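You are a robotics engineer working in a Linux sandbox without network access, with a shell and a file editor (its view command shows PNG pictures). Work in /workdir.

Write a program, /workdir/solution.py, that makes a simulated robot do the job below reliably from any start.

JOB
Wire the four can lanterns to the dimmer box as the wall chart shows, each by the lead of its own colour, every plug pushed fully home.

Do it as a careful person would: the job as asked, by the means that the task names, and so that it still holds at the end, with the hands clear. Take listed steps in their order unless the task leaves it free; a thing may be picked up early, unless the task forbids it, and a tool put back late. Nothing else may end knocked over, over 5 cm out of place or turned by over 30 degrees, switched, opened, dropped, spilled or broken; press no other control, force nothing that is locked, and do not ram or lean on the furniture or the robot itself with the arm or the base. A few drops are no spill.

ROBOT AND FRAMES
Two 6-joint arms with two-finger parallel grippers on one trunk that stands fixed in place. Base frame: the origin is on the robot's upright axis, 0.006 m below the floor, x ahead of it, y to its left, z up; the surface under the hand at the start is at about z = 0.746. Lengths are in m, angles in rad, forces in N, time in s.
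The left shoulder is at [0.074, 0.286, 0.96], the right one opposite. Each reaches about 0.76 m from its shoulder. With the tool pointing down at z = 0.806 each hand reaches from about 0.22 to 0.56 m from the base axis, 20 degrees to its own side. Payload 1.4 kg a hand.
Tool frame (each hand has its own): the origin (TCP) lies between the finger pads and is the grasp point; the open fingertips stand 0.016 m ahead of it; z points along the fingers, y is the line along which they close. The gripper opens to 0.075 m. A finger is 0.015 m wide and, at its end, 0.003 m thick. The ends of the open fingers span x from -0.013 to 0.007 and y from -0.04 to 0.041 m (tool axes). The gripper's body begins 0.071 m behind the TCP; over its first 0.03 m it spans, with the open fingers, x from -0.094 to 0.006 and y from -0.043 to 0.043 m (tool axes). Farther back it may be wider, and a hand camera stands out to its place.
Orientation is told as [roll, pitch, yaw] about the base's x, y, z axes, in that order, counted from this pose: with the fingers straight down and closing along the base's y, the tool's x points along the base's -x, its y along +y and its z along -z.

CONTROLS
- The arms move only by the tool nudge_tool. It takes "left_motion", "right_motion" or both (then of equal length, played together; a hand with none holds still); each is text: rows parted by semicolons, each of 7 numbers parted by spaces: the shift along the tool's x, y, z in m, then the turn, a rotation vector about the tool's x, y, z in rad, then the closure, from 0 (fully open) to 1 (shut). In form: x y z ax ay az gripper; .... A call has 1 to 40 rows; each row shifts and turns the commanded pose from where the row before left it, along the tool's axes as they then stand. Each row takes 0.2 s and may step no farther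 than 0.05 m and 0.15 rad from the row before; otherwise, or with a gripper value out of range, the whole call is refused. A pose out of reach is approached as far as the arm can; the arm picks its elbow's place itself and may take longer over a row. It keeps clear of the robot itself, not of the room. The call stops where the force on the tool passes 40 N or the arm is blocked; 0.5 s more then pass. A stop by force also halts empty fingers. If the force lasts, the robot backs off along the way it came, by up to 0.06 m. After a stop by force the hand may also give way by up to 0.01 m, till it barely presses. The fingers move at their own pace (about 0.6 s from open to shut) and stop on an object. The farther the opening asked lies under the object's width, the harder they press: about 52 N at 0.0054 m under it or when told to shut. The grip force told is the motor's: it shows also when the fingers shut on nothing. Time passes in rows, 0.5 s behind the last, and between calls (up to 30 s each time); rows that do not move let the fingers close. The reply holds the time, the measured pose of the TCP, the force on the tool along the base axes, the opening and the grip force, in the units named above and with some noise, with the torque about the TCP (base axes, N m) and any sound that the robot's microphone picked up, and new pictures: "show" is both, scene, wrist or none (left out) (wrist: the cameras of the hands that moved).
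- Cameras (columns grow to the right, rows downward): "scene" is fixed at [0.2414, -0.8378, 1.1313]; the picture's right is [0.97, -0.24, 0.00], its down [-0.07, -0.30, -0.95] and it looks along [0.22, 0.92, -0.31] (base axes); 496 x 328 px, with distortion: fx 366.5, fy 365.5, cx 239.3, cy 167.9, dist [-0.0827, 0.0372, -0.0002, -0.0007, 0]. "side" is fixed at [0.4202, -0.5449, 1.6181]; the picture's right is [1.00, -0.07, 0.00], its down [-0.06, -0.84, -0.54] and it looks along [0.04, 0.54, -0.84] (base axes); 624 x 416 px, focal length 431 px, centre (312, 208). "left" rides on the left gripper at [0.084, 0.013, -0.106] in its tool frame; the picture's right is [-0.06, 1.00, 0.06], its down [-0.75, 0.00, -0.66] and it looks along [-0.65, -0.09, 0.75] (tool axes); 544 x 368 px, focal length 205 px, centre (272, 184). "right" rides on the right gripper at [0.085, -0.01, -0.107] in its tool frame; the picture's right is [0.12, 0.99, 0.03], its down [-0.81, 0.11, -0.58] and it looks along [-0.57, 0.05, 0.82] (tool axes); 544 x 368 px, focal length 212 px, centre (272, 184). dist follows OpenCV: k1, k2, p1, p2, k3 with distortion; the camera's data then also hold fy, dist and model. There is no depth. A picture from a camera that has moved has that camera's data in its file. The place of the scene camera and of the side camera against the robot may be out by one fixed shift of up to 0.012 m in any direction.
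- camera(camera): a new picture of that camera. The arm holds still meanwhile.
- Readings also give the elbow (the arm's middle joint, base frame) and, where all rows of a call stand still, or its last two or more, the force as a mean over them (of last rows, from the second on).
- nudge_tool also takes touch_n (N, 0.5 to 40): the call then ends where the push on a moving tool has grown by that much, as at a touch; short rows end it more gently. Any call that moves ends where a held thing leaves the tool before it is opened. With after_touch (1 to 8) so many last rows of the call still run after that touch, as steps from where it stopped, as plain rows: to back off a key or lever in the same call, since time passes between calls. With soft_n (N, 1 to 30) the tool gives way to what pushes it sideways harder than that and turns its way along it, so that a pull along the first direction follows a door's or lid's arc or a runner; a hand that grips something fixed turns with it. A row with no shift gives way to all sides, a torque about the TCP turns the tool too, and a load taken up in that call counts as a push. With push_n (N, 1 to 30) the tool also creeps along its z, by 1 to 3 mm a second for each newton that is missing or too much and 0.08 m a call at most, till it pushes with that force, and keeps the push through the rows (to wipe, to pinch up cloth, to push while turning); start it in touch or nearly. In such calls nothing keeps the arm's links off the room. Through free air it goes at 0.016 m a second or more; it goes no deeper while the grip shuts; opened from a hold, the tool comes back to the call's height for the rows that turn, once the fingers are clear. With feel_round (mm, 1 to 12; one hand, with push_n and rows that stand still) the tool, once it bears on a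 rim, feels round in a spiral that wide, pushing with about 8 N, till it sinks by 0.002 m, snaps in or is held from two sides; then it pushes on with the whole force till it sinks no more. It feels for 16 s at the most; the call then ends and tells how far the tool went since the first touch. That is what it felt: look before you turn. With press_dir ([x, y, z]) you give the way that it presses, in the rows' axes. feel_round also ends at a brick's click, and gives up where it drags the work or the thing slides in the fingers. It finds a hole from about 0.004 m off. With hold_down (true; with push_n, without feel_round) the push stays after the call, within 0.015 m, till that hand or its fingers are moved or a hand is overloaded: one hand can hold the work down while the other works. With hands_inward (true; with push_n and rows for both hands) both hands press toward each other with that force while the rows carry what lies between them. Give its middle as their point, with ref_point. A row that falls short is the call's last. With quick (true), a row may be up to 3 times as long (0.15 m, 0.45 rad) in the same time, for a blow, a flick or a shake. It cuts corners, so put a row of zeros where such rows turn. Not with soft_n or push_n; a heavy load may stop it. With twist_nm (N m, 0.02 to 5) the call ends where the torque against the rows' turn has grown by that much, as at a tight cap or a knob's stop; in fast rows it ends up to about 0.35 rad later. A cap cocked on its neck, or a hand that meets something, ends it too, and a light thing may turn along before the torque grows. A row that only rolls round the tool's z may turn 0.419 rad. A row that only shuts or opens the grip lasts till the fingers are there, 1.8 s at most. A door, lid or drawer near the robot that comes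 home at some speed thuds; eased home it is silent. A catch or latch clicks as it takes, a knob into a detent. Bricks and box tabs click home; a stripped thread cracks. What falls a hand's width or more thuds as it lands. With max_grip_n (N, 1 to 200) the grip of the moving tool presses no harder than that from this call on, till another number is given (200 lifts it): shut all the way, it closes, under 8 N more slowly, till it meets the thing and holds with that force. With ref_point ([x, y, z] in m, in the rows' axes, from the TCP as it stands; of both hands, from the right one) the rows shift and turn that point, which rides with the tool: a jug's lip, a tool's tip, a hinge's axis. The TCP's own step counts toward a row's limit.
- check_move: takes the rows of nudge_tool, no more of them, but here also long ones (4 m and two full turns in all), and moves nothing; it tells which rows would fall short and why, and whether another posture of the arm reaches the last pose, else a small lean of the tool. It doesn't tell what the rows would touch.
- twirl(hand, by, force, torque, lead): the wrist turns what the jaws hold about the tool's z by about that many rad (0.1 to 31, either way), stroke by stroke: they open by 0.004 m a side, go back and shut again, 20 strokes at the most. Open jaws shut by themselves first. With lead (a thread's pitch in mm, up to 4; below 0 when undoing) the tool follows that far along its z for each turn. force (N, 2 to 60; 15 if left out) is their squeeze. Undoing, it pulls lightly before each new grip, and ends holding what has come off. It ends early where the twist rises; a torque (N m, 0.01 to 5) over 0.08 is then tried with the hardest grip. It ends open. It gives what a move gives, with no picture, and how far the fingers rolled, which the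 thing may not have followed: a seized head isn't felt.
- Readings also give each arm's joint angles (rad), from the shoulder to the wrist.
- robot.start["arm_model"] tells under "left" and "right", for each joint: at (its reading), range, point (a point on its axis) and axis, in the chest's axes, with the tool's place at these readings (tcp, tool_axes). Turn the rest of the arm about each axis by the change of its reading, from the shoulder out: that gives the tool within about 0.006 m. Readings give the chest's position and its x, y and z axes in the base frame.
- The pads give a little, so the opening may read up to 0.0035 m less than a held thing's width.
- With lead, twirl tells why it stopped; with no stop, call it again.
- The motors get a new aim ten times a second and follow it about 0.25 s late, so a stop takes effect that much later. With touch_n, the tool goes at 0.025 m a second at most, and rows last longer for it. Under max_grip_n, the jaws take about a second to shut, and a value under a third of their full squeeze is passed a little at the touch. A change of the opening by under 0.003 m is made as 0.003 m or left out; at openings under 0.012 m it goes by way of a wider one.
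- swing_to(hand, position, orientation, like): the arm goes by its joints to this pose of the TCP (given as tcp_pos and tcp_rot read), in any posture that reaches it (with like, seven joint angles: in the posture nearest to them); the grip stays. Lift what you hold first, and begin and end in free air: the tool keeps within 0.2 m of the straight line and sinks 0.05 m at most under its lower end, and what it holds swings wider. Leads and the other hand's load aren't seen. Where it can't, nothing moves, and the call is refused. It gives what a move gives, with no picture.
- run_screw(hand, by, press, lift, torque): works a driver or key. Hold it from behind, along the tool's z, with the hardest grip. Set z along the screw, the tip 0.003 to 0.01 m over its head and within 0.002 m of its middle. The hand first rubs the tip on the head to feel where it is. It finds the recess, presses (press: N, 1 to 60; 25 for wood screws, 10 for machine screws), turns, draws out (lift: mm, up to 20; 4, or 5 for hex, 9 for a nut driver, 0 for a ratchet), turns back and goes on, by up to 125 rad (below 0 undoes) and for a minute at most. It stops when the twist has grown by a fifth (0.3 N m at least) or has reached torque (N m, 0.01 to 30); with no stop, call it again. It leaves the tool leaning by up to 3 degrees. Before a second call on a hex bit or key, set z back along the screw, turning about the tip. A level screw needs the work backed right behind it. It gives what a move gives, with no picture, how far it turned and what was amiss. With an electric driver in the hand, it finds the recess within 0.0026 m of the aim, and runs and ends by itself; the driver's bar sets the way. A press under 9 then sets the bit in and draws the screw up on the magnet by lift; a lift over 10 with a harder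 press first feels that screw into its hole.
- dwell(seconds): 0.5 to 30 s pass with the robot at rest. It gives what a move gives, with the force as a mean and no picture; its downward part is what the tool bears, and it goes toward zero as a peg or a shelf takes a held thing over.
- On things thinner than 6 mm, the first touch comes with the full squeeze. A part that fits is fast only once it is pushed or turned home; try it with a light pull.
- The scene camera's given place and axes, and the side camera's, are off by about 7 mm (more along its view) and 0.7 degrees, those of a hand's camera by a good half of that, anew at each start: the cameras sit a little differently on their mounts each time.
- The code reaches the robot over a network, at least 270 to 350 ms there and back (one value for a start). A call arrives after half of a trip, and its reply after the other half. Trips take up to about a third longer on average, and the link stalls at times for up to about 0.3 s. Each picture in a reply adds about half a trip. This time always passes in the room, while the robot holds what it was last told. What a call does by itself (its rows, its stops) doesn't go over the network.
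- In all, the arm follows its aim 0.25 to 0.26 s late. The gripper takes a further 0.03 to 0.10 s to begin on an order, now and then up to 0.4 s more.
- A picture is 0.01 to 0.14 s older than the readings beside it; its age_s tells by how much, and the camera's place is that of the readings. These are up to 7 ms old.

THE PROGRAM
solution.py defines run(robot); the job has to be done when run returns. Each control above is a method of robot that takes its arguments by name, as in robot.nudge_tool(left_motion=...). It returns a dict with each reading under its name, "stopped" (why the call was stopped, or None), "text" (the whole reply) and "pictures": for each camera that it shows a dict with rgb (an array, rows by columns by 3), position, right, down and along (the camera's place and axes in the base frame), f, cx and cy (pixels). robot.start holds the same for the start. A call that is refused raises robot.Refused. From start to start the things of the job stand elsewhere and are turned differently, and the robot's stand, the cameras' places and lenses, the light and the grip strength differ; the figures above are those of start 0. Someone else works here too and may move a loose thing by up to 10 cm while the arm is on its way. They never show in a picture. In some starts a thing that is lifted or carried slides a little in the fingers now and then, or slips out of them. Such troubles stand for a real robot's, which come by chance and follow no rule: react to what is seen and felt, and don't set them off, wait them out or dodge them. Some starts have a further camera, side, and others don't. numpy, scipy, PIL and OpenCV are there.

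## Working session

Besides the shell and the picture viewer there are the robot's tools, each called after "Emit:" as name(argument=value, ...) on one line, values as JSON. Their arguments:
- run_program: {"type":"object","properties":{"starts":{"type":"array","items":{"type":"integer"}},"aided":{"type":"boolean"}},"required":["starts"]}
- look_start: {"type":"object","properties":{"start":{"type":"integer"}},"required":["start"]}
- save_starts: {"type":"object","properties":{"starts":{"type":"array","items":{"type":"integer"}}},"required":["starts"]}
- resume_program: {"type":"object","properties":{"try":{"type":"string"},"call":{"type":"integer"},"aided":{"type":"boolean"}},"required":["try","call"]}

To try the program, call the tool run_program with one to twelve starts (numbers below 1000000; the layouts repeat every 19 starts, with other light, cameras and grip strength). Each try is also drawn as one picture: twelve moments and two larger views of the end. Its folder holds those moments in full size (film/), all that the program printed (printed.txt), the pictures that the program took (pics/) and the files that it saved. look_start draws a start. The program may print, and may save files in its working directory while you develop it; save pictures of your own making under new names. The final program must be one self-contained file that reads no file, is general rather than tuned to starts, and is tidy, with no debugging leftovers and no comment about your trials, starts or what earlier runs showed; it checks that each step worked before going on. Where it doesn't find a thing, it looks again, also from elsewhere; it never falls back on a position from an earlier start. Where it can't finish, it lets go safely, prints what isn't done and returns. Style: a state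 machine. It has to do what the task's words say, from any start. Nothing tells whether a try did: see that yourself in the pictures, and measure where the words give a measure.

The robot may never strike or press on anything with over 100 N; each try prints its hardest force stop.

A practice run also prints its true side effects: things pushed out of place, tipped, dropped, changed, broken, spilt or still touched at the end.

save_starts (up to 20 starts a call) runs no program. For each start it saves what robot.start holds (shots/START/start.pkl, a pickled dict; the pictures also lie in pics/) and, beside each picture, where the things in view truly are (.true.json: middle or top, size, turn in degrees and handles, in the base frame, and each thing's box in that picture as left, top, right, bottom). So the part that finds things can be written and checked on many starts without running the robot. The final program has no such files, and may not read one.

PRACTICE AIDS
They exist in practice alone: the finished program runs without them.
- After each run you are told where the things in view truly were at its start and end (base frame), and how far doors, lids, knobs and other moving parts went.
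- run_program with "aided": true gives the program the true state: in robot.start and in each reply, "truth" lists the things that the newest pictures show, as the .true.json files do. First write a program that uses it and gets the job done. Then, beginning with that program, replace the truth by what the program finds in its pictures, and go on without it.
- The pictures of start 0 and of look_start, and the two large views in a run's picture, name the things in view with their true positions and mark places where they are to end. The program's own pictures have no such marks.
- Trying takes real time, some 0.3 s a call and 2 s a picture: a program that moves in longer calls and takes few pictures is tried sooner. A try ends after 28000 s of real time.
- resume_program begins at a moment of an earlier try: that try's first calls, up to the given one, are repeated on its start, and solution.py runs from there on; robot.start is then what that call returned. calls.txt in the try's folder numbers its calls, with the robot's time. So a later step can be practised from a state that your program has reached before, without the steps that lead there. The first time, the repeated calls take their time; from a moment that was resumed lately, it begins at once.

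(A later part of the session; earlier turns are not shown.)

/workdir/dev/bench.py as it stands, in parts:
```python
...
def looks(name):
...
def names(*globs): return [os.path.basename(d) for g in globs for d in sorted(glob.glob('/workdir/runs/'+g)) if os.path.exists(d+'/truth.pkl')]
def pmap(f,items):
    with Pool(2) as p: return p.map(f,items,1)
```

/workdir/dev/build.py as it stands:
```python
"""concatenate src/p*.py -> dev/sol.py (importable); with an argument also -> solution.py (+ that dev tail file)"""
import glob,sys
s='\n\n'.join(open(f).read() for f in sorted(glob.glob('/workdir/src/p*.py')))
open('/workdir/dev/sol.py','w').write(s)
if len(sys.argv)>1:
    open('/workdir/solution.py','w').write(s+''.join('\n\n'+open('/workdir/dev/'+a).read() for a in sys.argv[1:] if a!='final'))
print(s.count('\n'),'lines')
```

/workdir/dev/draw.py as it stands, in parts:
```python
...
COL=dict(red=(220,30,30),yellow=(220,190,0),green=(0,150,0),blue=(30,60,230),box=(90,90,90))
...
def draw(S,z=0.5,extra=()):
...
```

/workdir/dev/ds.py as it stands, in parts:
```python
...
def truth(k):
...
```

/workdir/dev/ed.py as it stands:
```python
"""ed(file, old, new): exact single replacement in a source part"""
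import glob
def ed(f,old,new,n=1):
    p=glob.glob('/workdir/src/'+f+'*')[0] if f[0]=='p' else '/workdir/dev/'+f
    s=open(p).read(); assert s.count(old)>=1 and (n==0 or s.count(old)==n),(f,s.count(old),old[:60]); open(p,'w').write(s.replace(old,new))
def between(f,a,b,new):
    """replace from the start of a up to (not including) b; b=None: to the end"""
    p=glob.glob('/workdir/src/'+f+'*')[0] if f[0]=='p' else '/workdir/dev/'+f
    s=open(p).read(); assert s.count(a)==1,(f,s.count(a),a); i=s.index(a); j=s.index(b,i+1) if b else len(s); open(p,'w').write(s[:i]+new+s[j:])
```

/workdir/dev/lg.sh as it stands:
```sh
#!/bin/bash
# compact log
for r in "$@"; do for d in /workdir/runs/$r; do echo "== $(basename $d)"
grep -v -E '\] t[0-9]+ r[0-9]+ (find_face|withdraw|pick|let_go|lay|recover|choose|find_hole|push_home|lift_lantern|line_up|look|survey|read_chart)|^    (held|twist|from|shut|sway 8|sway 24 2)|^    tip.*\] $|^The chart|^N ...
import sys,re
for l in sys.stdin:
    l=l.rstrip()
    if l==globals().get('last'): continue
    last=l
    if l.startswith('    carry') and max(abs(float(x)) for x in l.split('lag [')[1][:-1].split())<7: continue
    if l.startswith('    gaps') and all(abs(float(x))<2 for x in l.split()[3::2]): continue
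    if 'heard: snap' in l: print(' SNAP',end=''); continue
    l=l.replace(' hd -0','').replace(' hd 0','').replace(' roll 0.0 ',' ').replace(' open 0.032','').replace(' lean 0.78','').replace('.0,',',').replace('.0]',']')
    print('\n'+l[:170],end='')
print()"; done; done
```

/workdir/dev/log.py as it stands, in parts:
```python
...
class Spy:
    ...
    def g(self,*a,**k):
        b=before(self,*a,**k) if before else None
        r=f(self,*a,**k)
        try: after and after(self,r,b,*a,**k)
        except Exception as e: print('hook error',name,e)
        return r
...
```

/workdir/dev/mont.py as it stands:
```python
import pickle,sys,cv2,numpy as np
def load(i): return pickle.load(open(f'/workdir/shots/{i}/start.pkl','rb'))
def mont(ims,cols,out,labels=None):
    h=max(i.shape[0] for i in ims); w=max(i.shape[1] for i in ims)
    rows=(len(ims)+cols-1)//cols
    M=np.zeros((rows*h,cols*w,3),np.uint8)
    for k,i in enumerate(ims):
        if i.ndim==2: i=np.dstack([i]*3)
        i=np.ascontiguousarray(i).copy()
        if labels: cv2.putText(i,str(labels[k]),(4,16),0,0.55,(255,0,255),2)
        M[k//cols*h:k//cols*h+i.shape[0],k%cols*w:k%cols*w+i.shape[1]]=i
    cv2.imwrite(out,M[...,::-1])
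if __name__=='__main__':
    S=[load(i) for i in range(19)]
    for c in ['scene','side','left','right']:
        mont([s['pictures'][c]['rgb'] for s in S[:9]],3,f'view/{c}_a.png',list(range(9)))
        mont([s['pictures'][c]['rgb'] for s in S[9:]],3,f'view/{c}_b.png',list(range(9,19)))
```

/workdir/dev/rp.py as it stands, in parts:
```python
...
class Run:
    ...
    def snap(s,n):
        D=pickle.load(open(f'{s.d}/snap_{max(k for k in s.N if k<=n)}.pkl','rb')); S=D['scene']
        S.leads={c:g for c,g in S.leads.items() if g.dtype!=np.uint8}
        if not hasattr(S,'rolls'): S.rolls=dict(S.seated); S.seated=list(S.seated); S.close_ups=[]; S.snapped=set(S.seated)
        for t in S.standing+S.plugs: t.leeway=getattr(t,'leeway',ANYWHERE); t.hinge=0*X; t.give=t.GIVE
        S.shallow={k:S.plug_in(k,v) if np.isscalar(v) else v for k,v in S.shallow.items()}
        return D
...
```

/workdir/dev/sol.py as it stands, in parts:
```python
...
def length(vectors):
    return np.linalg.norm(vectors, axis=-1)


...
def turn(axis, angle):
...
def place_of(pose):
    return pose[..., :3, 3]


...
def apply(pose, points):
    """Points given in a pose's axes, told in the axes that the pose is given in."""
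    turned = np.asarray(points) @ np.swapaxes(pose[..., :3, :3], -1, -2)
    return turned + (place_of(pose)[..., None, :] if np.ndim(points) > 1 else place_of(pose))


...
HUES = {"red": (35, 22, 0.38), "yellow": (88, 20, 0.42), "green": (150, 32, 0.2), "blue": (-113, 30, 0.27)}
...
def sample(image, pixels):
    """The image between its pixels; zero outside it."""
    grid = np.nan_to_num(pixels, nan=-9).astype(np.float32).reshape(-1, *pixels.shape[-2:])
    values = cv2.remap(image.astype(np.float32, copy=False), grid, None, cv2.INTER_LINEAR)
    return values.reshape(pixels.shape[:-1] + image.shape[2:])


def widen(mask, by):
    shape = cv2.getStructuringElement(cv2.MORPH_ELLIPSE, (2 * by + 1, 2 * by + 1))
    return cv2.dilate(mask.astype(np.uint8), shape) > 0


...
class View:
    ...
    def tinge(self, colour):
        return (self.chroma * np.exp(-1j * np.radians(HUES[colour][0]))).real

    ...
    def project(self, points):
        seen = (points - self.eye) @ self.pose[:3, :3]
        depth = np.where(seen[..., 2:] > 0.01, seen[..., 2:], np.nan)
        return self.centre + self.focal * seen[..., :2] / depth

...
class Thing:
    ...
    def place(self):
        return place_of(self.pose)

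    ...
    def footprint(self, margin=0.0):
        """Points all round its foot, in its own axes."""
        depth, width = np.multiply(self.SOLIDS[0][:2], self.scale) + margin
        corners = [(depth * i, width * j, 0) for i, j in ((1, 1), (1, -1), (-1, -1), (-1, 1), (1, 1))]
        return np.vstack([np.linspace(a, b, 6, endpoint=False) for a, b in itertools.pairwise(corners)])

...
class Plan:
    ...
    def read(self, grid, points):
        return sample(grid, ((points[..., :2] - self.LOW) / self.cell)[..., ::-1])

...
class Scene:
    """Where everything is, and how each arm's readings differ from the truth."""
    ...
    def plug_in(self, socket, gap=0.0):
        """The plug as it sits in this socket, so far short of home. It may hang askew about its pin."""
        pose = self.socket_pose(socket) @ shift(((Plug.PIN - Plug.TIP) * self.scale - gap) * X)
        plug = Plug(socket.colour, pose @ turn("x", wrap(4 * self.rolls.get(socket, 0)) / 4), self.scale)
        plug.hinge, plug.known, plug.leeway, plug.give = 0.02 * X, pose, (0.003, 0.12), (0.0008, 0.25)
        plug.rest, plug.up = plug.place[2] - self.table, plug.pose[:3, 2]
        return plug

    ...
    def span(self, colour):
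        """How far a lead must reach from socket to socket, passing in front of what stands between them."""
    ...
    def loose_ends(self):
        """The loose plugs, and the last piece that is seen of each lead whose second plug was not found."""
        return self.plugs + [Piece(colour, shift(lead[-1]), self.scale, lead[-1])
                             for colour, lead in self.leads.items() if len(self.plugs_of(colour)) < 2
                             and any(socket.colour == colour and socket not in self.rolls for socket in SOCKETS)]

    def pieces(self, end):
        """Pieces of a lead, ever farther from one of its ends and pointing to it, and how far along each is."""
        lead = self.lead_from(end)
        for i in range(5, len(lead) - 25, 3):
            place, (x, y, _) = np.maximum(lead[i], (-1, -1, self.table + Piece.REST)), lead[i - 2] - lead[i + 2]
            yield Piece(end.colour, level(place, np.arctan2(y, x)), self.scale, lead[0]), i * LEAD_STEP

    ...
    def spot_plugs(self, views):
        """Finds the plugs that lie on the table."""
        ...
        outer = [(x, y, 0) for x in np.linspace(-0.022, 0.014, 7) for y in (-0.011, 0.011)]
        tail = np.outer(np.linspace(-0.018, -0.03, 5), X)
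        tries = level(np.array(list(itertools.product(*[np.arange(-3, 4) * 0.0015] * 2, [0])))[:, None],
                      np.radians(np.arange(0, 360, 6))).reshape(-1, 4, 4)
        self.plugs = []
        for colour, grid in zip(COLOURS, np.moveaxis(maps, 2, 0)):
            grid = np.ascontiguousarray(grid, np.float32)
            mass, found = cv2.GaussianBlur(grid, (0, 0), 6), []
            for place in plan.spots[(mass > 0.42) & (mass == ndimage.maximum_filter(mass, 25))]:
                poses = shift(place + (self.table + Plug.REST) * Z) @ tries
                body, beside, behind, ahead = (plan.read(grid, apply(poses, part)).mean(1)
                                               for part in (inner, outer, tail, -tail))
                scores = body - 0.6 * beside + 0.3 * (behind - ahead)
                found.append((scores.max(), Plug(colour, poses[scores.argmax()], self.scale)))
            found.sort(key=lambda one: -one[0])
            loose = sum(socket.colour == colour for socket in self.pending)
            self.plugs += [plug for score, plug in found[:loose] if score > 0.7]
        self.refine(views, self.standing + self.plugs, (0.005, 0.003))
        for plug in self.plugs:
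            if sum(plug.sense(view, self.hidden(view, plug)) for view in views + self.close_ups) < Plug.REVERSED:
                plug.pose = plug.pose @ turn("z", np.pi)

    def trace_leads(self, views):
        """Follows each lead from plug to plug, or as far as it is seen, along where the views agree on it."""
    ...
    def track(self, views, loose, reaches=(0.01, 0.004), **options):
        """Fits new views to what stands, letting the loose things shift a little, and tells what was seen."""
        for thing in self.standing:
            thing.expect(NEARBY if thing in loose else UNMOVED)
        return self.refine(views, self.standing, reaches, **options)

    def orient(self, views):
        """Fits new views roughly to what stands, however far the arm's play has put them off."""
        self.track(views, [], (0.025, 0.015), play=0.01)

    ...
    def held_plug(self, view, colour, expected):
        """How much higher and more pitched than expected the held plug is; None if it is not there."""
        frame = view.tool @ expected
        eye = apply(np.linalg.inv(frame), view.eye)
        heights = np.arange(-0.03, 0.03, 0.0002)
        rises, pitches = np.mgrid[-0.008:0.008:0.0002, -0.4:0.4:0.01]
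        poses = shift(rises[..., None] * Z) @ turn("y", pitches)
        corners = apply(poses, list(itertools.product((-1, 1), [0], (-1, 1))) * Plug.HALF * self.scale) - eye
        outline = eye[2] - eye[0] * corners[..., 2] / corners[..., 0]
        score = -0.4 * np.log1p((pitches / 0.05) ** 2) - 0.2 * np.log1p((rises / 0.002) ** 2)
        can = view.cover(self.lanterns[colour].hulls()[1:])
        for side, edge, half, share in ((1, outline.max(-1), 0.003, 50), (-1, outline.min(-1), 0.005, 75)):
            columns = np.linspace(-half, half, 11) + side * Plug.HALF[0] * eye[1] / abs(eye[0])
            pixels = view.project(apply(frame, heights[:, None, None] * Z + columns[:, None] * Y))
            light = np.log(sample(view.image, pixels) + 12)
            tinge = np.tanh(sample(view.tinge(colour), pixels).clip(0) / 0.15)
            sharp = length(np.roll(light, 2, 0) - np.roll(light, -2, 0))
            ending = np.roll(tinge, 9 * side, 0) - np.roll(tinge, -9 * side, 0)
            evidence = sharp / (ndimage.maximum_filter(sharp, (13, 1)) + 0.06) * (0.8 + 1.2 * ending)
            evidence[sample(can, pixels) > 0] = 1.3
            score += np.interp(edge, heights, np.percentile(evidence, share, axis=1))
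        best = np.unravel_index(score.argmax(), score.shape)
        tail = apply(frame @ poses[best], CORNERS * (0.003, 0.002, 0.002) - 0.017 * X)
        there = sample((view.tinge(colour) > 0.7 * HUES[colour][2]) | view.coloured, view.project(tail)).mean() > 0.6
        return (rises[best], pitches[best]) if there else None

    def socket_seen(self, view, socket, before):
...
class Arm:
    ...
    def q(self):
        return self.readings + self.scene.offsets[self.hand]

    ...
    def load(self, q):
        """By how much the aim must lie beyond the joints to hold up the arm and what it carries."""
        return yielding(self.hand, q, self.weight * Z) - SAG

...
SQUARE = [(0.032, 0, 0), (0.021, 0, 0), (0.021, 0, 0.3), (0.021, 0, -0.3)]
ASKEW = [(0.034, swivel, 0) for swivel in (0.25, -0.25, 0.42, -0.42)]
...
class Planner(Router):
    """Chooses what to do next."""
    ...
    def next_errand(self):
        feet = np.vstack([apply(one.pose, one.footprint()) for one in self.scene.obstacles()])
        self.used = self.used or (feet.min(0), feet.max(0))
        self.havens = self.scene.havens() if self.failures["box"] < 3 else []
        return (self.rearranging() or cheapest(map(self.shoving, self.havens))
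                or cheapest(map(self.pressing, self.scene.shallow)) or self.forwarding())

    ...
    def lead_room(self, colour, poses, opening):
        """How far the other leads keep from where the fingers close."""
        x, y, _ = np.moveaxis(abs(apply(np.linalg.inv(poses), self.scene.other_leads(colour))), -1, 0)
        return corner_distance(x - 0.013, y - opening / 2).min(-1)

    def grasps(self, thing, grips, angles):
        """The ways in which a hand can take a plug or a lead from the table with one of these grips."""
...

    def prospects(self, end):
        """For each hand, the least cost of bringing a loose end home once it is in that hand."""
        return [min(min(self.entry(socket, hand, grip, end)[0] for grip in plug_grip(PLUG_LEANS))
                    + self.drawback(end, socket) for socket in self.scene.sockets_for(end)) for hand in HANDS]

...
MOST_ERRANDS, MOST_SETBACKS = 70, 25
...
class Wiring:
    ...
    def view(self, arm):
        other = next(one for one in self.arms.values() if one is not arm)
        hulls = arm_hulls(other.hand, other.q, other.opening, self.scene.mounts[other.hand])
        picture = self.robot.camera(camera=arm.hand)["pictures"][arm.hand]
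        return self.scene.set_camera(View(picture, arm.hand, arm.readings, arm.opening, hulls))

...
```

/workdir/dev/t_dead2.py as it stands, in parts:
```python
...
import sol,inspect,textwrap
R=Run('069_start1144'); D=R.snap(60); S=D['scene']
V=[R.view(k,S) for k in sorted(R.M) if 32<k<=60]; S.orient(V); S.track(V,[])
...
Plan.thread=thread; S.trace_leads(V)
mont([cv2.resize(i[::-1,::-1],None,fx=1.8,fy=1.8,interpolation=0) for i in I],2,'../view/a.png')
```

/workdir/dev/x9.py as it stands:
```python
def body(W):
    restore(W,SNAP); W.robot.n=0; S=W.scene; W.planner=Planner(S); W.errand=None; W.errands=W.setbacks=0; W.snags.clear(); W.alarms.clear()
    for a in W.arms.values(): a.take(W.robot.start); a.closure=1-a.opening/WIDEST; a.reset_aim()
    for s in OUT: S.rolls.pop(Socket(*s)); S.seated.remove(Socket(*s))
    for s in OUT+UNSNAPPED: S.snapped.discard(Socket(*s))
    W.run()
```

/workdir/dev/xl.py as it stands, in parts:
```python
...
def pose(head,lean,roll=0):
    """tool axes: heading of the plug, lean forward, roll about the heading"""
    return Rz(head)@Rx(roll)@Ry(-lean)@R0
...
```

Emit:
resume_program(try="066_start1143", call=743, aided=true)

```text
start 1143: the program ran to its end; ended at 2116 s after 101 calls; force stops 0; side effects: none; picture: runs/070_start1143/film.png
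truly, at the start (base frame, m): green lead middle [0.206, -0.007, 0.738]; green plug middle [0.319, 0.179, 0.742], turned -64.0 degrees; green plug middle [0.202, -0.216, 0.742], turned -108.0 degrees; red lead middle [0.326, -0.125, 0.738]; red plug middle [0.318, 0.08, 0.742], turned -58.0 degrees; red plug middle [0.226, -0.309, 0.742], turned -90.0 degrees; blue lead middle [0.357, -0.004, 0.738]; blue plug middle [0.344, 0.222, 0.742], turned -136.0 degrees; blue plug middle [0.335, -0.232, 0.742], turned 4.0 degrees; yellow lead middle [0.36, -0.12, 0.738]; yellow plug middle [0.381, 0.108, 0.742], turned 159.0 degrees; yellow plug middle [0.333, -0.347, 0.742], turned -16.0 degrees; green can lantern middle [0.455, -0.264, 0.816], turned -67.0 degrees; yellow can lantern middle [0.499, 0.02, 0.816], turned -92.0 degrees; blue can lantern middle [0.42, -0.467, 0.816], turned -151.0 degrees; red can lantern middle [0.491, 0.195, 0.816], turned -113.0 degrees
truly, at the end (base frame, m): green lead middle [0.36, -0.21, 0.755]; green plug middle [0.486, -0.081, 0.772], turned -50.0 degrees; green plug middle [0.422, -0.33, 0.772], turned -65.0 degrees; red lead middle [0.399, 0.043, 0.759]; red plug middle [0.442, 0.214, 0.772], turned 68.0 degrees; red plug middle [0.489, -0.116, 0.772], turned 162.0 degrees; blue lead middle [0.395, -0.224, 0.757]; blue plug middle [0.491, -0.151, 0.773], turned 94.0 degrees; blue plug middle [0.399, -0.425, 0.772], turned -152.0 degrees; yellow lead middle [0.376, -0.114, 0.747]; yellow plug middle [0.446, 0.021, 0.772], turned -31.0 degrees; yellow plug middle [0.494, -0.186, 0.773], turned 105.0 degrees; blue can lantern middle [0.424, -0.472, 0.816], turned -152.0 degrees; green can lantern middle [0.47, -0.308, 0.816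], turned -65.0 degrees; red can lantern middle [0.492, 0.194, 0.816], turned -112.0 degrees; dimmer box middle [0.549, -0.129, 0.773], turned -86.0 degrees
seated 8 errands 1 setbacks 0
```

```bash
cd /workdir/dev && cat ../runs/070_start1143/out.txt | cut -c1-160; cat > t_tr.py <<'E'
import pickle,sys
T=pickle.load(open(f'/workdir/runs/{sys.argv[1]}/truth.pkl','rb')); last=None
for k in sorted(T):
    o=[(t['centre'],t['yaw'],t['tilt']) for t in T[k] if t['name'] in('green plug','green can lantern') and t['centre'][1]<-.2]
    if len(o)==2 and o!=last: print(k,o); last=o
E
python3 t_tr.py 070_start1143
```

```text
[2] t1854 r1 survey
[32] t1915 r54 look
    gaps 6 gB 1.3 bB 1.3 yB 1.2 yL 0.9 bL 1.2 rL 1.6 rB 1.3 gL 7.6
    shallow 6 ['gL 7.6 [ 1.1 11.5]']
    gaps 12 gB 0.7 bB 0.7 yB 0.5 yL 0.3 bL 1.2 rL 0.9 rB 0.8 gL 7.4
    shallow 12 ['gL 7.4 [ 0.4 11.7]']
[60] t2005 r122 choose
 => 60 right green plug [ 402 -332] 25 -> gL cost 0.31 lean 0.78 hd -0 roll 0.0 open 0.022 skew [ 0.  -0.2  0. ]
[60] t2005 r122 regrip
    shut [65] [-2.1] w 0.0107
    twist [4.5 0. ] d [ 1.5 -1.   0.3] F [-4.2  2.2  0.6]
[66] t2027 r153 push_home
    twist [6. 7.] d [ 1.   0.4 -2.3] F [-3.9  3.4  6.1]
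    tip [67] [ 5.1 -1.6 -2.7] 
    twist [8.  7.5] d [ 1.7  1.3 -0.1] F [-8.2  3.4  7.7]
    tip [68] [ 6.8 -0.3 -2.8] 
    twist [10.   8.5] d [2.  0.1 0.2] F [-10.7   2.6   8.9]
    tip [69] [ 8.8 -0.2 -2.6] 
   ! 70 heard: snap
    twist [12.   9.5] d [ 2.2 -0.1  0.3] F [-11.9   3.4   8.2]
    tip [70] [11.  -0.3 -2.3] 
    twist [14. 12.] d [ 4.6 -0.7 -0.2] F [-11.2   3.6   7.3]
    tip [71] [15.6 -1.  -2.5] 
[71] t2052 r210 let_go
[74] t2057 r214 withdraw
[85] t2079 r226 look
    gaps 6 gB 0.9 bB 1.0 yB 0.8 yL 1.1 bL 1.2 rL 1.4 rB 1.1 gL 0.9
[99] t2113 r253 choose
[99] t2113 r253 finish
All four lanterns are wired.
4 [([0.412, -0.333, 0.768], -67.0, 102), ([0.466, -0.309, 0.816], -66.0, 0)]
87 [([0.422, -0.33, 0.772], -65.0, 93), ([0.47, -0.308, 0.816], -65.0, 0)]
```

```bash
cd /workdir/dev; python3 - <<'E'
from ed import *
ed('p4',"""        there = sample((view.tinge(colour) > 0.7 * HUES[colour][2]) | view.coloured, view.project(tail)).mean() > 0.6
        return (rises[best], pitches[best]) if there else None
""","""        shown, covered = view.tinge(colour) > 0.7 * HUES[colour][2], widen(view.coloured & ~view.masks[colour], 2)
        there = sample(shown | covered | view.coloured, view.project(tail)).mean() > 0.6
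        return (rises[best], pitches[best]) if there else None
""")
E
python3 build.py; cat > t_cand.py <<'E'
"""plug candidates (score, mass) vs truth"""
from bench import *
import sys,sol,inspect,textwrap
src=textwrap.dedent(inspect.getsource(Scene.spot_plugs)).replace("mass > 0.42","mass > 0.3").replace("        loose = sum","        RES.extend((s,float(plan.read(mass,p.place[None])[0]),p) for s,p in found[:5])\n        loose = sum")
src=src[:src.index("    self.refine")]
sol.RES=[]; exec(src,sol.__dict__)
def one(name):
    R,L=looks(name); out=[]
    for i,(n,m,ks,P,pl) in enumerate(L):
        S=R.snap(m)['scene']
        if len(ks)<12: continue
        V=[R.view(k,S) for k in ks]; S.orient(V); S.track(V,[]); sol.RES.clear(); sol.spot_plugs(S,V)
        for s,ms,p in sol.RES:
            if not any(x.colour==p.colour for x in S.pending): continue
            d,z=min([(length((q-p.place)[:2]),q[2]) for c,q,_ in pl if c==p.colour]+[(9,0)]); out.append((name,m,p.colour,s,ms,d,z))
    return out
O=sum(pmap(one,names(*sys.argv[1:])),[]); pickle.dump(O,open('cand.pkl','wb'))
a=np.array([o[3:] for o in O]); t=a[:,2]<.009
print('true',t.sum(),'weak:',[(round(s,2),round(m,2),round(z*1000)) for s,m,d,z in a[t&((a[:,0]<.72)|(a[:,1]<.43))].tolist()])
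print('false',(~t).sum(),'strong:',[(round(s,2),round(m,2),round(d*1000)) for s,m,d,z in a[~t&(a[:,0]+a[:,1]>1.0)].tolist()])
E
time python3 t_cand.py '05[25]*' '06[179]*'
```

```text
2334 lines
true 639 weak: [(0.57, 0.32, 40), (0.45, 0.28, 40), (0.58, 0.33, 40), (0.52, 0.29, 40), (0.86, 0.41, 38), (0.84, 0.41, 38), (0.86, 0.43, 38), (0.85, 0.37, 5), (0.7, 0.54, 7), (0.65, 0.51, 7), (0.69, 0.55, 7), (0.64, 0.47, 9), (0.66, 0.47, 9), (0.64, 0.47, 9)]
false 141 strong: [(0.85, 0.38, 70), (0.71, 0.3, 137), (0.71, 0.3, 160), (0.88, 0.56, 131), (0.8, 0.33, 77), (0.63, 0.39, 132), (0.73, 0.34, 53), (0.76, 0.35, 148), (0.76, 0.33, 101), (0.71, 0.29, 53), (0.69, 0.34, 181), (0.74, 0.31, 53), (0.72, 0.33, 182), (0.69, 0.34, 206), (0.79, 0.35, 140), (0.74, 0.32, 121), (0.75, 0.33, 89), (0.74, 0.31, 81), (0.86, 0.34, 119), (0.85, 0.33, 118), (0.82, 0.31, 110), (0.95, 0.44, 140), (0.94, 0.43, 129), (0.85, 0.42, 16), (0.79, 0.32, 110), (0.77, 0.36, 51), (0.8, 0.4, 18), (0.76, 0.34, 51), (0.75, 0.31, 120), (0.81, 0.43, 14), (0.75, 0.35, 52), (0.74, 0.32, 90), (0.73, 0.35, 83), (0.7, 0.31, 133), (0.78, 0.39, 143), (0.77, 0.38, 150), (0.7, 0.32, 58), (0.76, 0.34, 220), (0.72, 0.3, 86), (0.8, 0.37, 175), (0.76, 0.32, 209), (0.75, 0.33, 75), (0.75, 0.31, 104), (0.79, 0.33, 56), (0.8, 0.35, 103), (0.74, 0.3, 146), (0.7, 0.3, 55), (0.74, 0.34, 111), (0.75, 0.33, 74), (0.81, 0.34, 149), (0.78, 0.34, 130), (0.74, 0.33, 202), (0.79, 0.34, 227), (0.76, 0.29, 42), (0.75, 0.34, 124), (0.75, 0.32, 226), (0.75, 0.34, 94), (0.7, 0.33, 67), (0.8, 0.35, 96), (0.71, 0.3, 114), (0.74, 0.37, 193), (0.72, 0.36, 216), (0.71, 0.34, 176), (0.79, 0.39, 223), (0.77, 0.38, 174), (0.76, 0.36, 178), (0.74, 0.32, 43), (0.69, 0.32, 149), (0.75, 0.33, 182), (0.74, 0.37, 93), (0.71, 0.34, 76)]
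real	7m30.479s
user	14m31.048s
sys	0m11.031s
```

```bash
cd /workdir/dev; python3 - <<'E'
from ed import *
ed('p4',"found[:loose] if score > 0.7]","found[:loose] if score > 0.6]")
E
python3 build.py; cat > t_dead.py <<'E'
from rp import *
from draw import draw,COL
R=Run('069_start1144'); I=[]
for keep in (1,0):
    S=R.snap(60)['scene']; V=[R.view(k,S) for k in sorted(R.M) if 32<k<=60]; S.orient(V); S.track(V,[]); S.spot_plugs(V); S.plugs=S.plugs*keep; S.trace_leads(V); P=Planner(S)
    e=P.next_errand(); print(e and (e.hand,str(e.thing),e.thing.place*1000,e.cost,e.socket,e.opening))
    for x in S.loose_ends():
        print(x,x.place*1000,np.degrees(x.heading),'prospects',P.prospects(x),'span',S.span(x.colour))
        if isinstance(x,Plug):
            print('free',[(o,s,round(float(P.lead_room(x.colour,x.pose@turn('z',s),o))*1000,1)) for o,s,t in SQUARE+ASKEW])
        print([(round(al*1000),round(float(P.lead_room(p.colour,p.pose,.021))*1000),[round(float(g.cost),2) for g in P.grasps(p,P.ANY_GRIPS,SQUARE[:2])[:1]]) for p,al in S.pieces(x)])
    if e: th=e.thing; g=S.plug_in(e.socket).pose if e.socket else e.goal
    I.append(draw(S,extra=[(apply(g,th.footprint()),COL[th.colour]),(np.linspace(th.place,place_of(g),15),(0,0,0))] if e else []))
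mont(I,2,'../view/a.png')
E
python3 t_dead.py
```

```text
2334 lines
('right', 'blue plug', array([445.2, -73.8, 748.1]), np.float64(-0.3490603039583564), Socket(colour='blue', on_box=True), 0.021)
blue plug [445.2 -73.8 748.1] 36.20047499551364 prospects [np.float64(0.25582570257382986), np.float64(0.25582570257382065)] span 0.3184628503010913
free [(0.032, 0, -1.1), (0.021, 0, 4.3), (0.021, 0, 4.3), (0.021, 0, 4.3), (0.034, 0.25, -2.7), (0.034, -0.25, -2.1), (0.034, 0.42, -2.5), (0.034, -0.42, -3.3)]
[(20, -10, []), (32, -10, []), (44, -6, []), (56, -3, []), (68, -8, []), (80, -10, []), (92, -10, []), (104, -10, []), (116, -9, []), (128, -7, []), (140, -6, []), (152, -8, []), (164, -9, []), (176, -4, []), (188, -1, [1.24]), (200, 6, [0.15]), (212, 16, [0.0]), (224, 26, [0.0]), (236, 36, [0.0]), (248, 47, [0.0]), (260, 57, [0.0]), (272, 67, [0.0]), (284, 78, [0.03]), (296, 87, [0.03])]
('right', 'blue piece', array([ 409.8, -268.7,  746.3]), np.float64(3.0494574546032354), None, 0.021)
blue piece [443.5 -68.5 754.3] 0.0 prospects [np.float64(0.25582570257382986), np.float64(0.25582570257382065)] span 0.3184628503010913
[(20, 0, [1.18]), (32, -6, []), (44, -8, []), (56, -10, []), (68, -9, []), (80, -5, []), (92, -4, []), (104, -10, []), (116, -10, []), (128, -9, []), (140, -10, []), (152, -9, []), (164, -7, []), (176, -6, []), (188, -9, []), (200, -8, []), (212, -3, []), (224, 1, [0.77]), (236, 8, [0.1]), (248, 18, [0.0]), (260, 28, [0.0]), (272, 38, [0.0]), (284, 49, [0.0]), (296, 59, [0.0]), (308, 70, [0.0]), (320, 80, [0.03]), (332, 89, [0.03])]
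```

View /workdir/view/a.png

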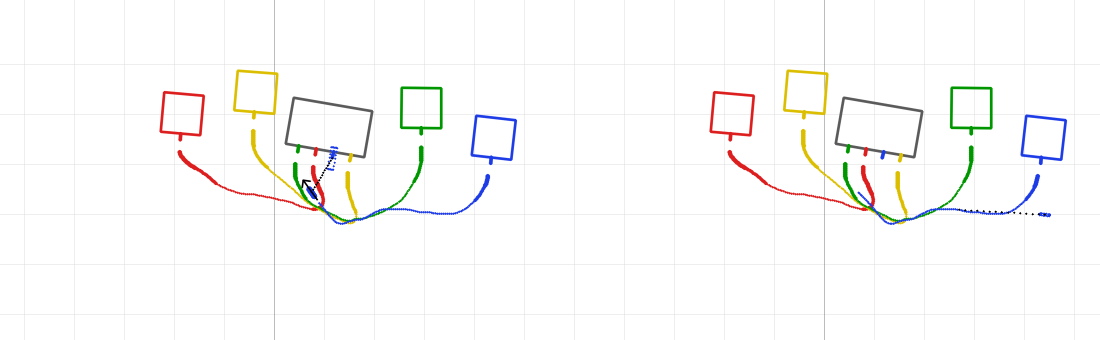

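```bash
cd /workdir/dev && cat > x9p.py <<'E'
SNAP='/workdir/runs/067_start1144/snap_744.pkl'; OUT=[('blue',True)]; UNSNAPPED=[]; MOST_ERRANDS=7
E
python3 build.py log.py x9.py x9p.py
```

```text
2334 lines
```

Emit:
resume_program(try="066_start1144", call=633, aided=true)

```text
start 1144: the program ran to its end; ended at 1879 s after 108 calls; force stops 0; side effects: none; picture: runs/071_start1144/film.png
truly, at the start (base frame, m): green lead middle [0.356, -0.007, 0.745]; green plug middle [0.336, 0.206, 0.748], turned -68.0 degrees; green plug middle [0.397, -0.213, 0.748], turned -41.0 degrees; red lead middle [0.406, -0.07, 0.745]; red plug middle [0.493, 0.126, 0.748], turned -138.0 degrees; red plug middle [0.319, -0.274, 0.748], turned -87.0 degrees; blue lead middle [0.471, -0.007, 0.744]; blue plug middle [0.442, 0.221, 0.748], turned 169.0 degrees; blue plug middle [0.5, -0.234, 0.748], turned -84.0 degrees; yellow lead middle [0.486, -0.195, 0.744]; yellow plug middle [0.532, 0.029, 0.748], turned 73.0 degrees; yellow plug middle [0.442, -0.421, 0.748], turned 177.0 degrees; dimmer box middle [0.528, -0.107, 0.782], turned -100.0 degrees; blue can lantern middle [0.535, -0.443, 0.823], turned -101.0 degrees; green can lantern middle [0.602, -0.301, 0.823], turned -92.0 degrees; red can lantern middle [0.599, 0.177, 0.823], turned -96.0 degrees
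truly, at the end (base frame, m): green lead middle [0.437, -0.187, 0.756]; green plug middle [0.518, -0.052, 0.779], turned 33.0 degrees; green plug middle [0.548, -0.3, 0.779], turned 173.0 degrees; red lead middle [0.458, 0.013, 0.765]; red plug middle [0.546, 0.183, 0.779], turned -39.0 degrees; red plug middle [0.511, -0.087, 0.779], turned 128.0 degrees; blue lead middle [0.42, -0.257, 0.756]; blue plug middle [0.504, -0.121, 0.779], turned -17.0 degrees; blue plug middle [0.486, -0.436, 0.779], turned 172.0 degrees; yellow lead middle [0.444, -0.071, 0.758]; yellow plug middle [0.588, 0.035, 0.779], turned 83.0 degrees; yellow plug middle [0.498, -0.157, 0.779], turned 111.0 degrees; blue can lantern middle [0.54, -0.445, 0.823], turned -99.0 degrees; green can lantern middle [0.602, -0.302, 0.823], turned -92.0 degrees; red can lantern middle [0.6, 0.177, 0.823], turned -97.0 degrees
seated 8 errands 1 setbacks 0
```

```bash
cd /workdir/dev && bash lg.sh 071_start1144
```

```text
== 071_start1144

    gaps 6 gB 0.5 gL 0.5 yB -0.1 bL 1.1 rL 1.9 yL 3.0 rB 0.5
    plugs 6  of b
 => 60 right blue plug [446 -73] 36 -> bB cost -0.35 open 0.021 SNAP
    gaps 6 gB 1.1 gL 0.4 yB 0.1 bL 1.3 rL 1.5 yL 2.7 rB 0.9 bB 1.2
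[106] t1876 r316 finish
All four lanterns are wired.
```

```bash
cd /workdir && rm -rf src_072 && cp -r src src_072 && python3 dev/build.py log.py
```

```text
2334 lines
```

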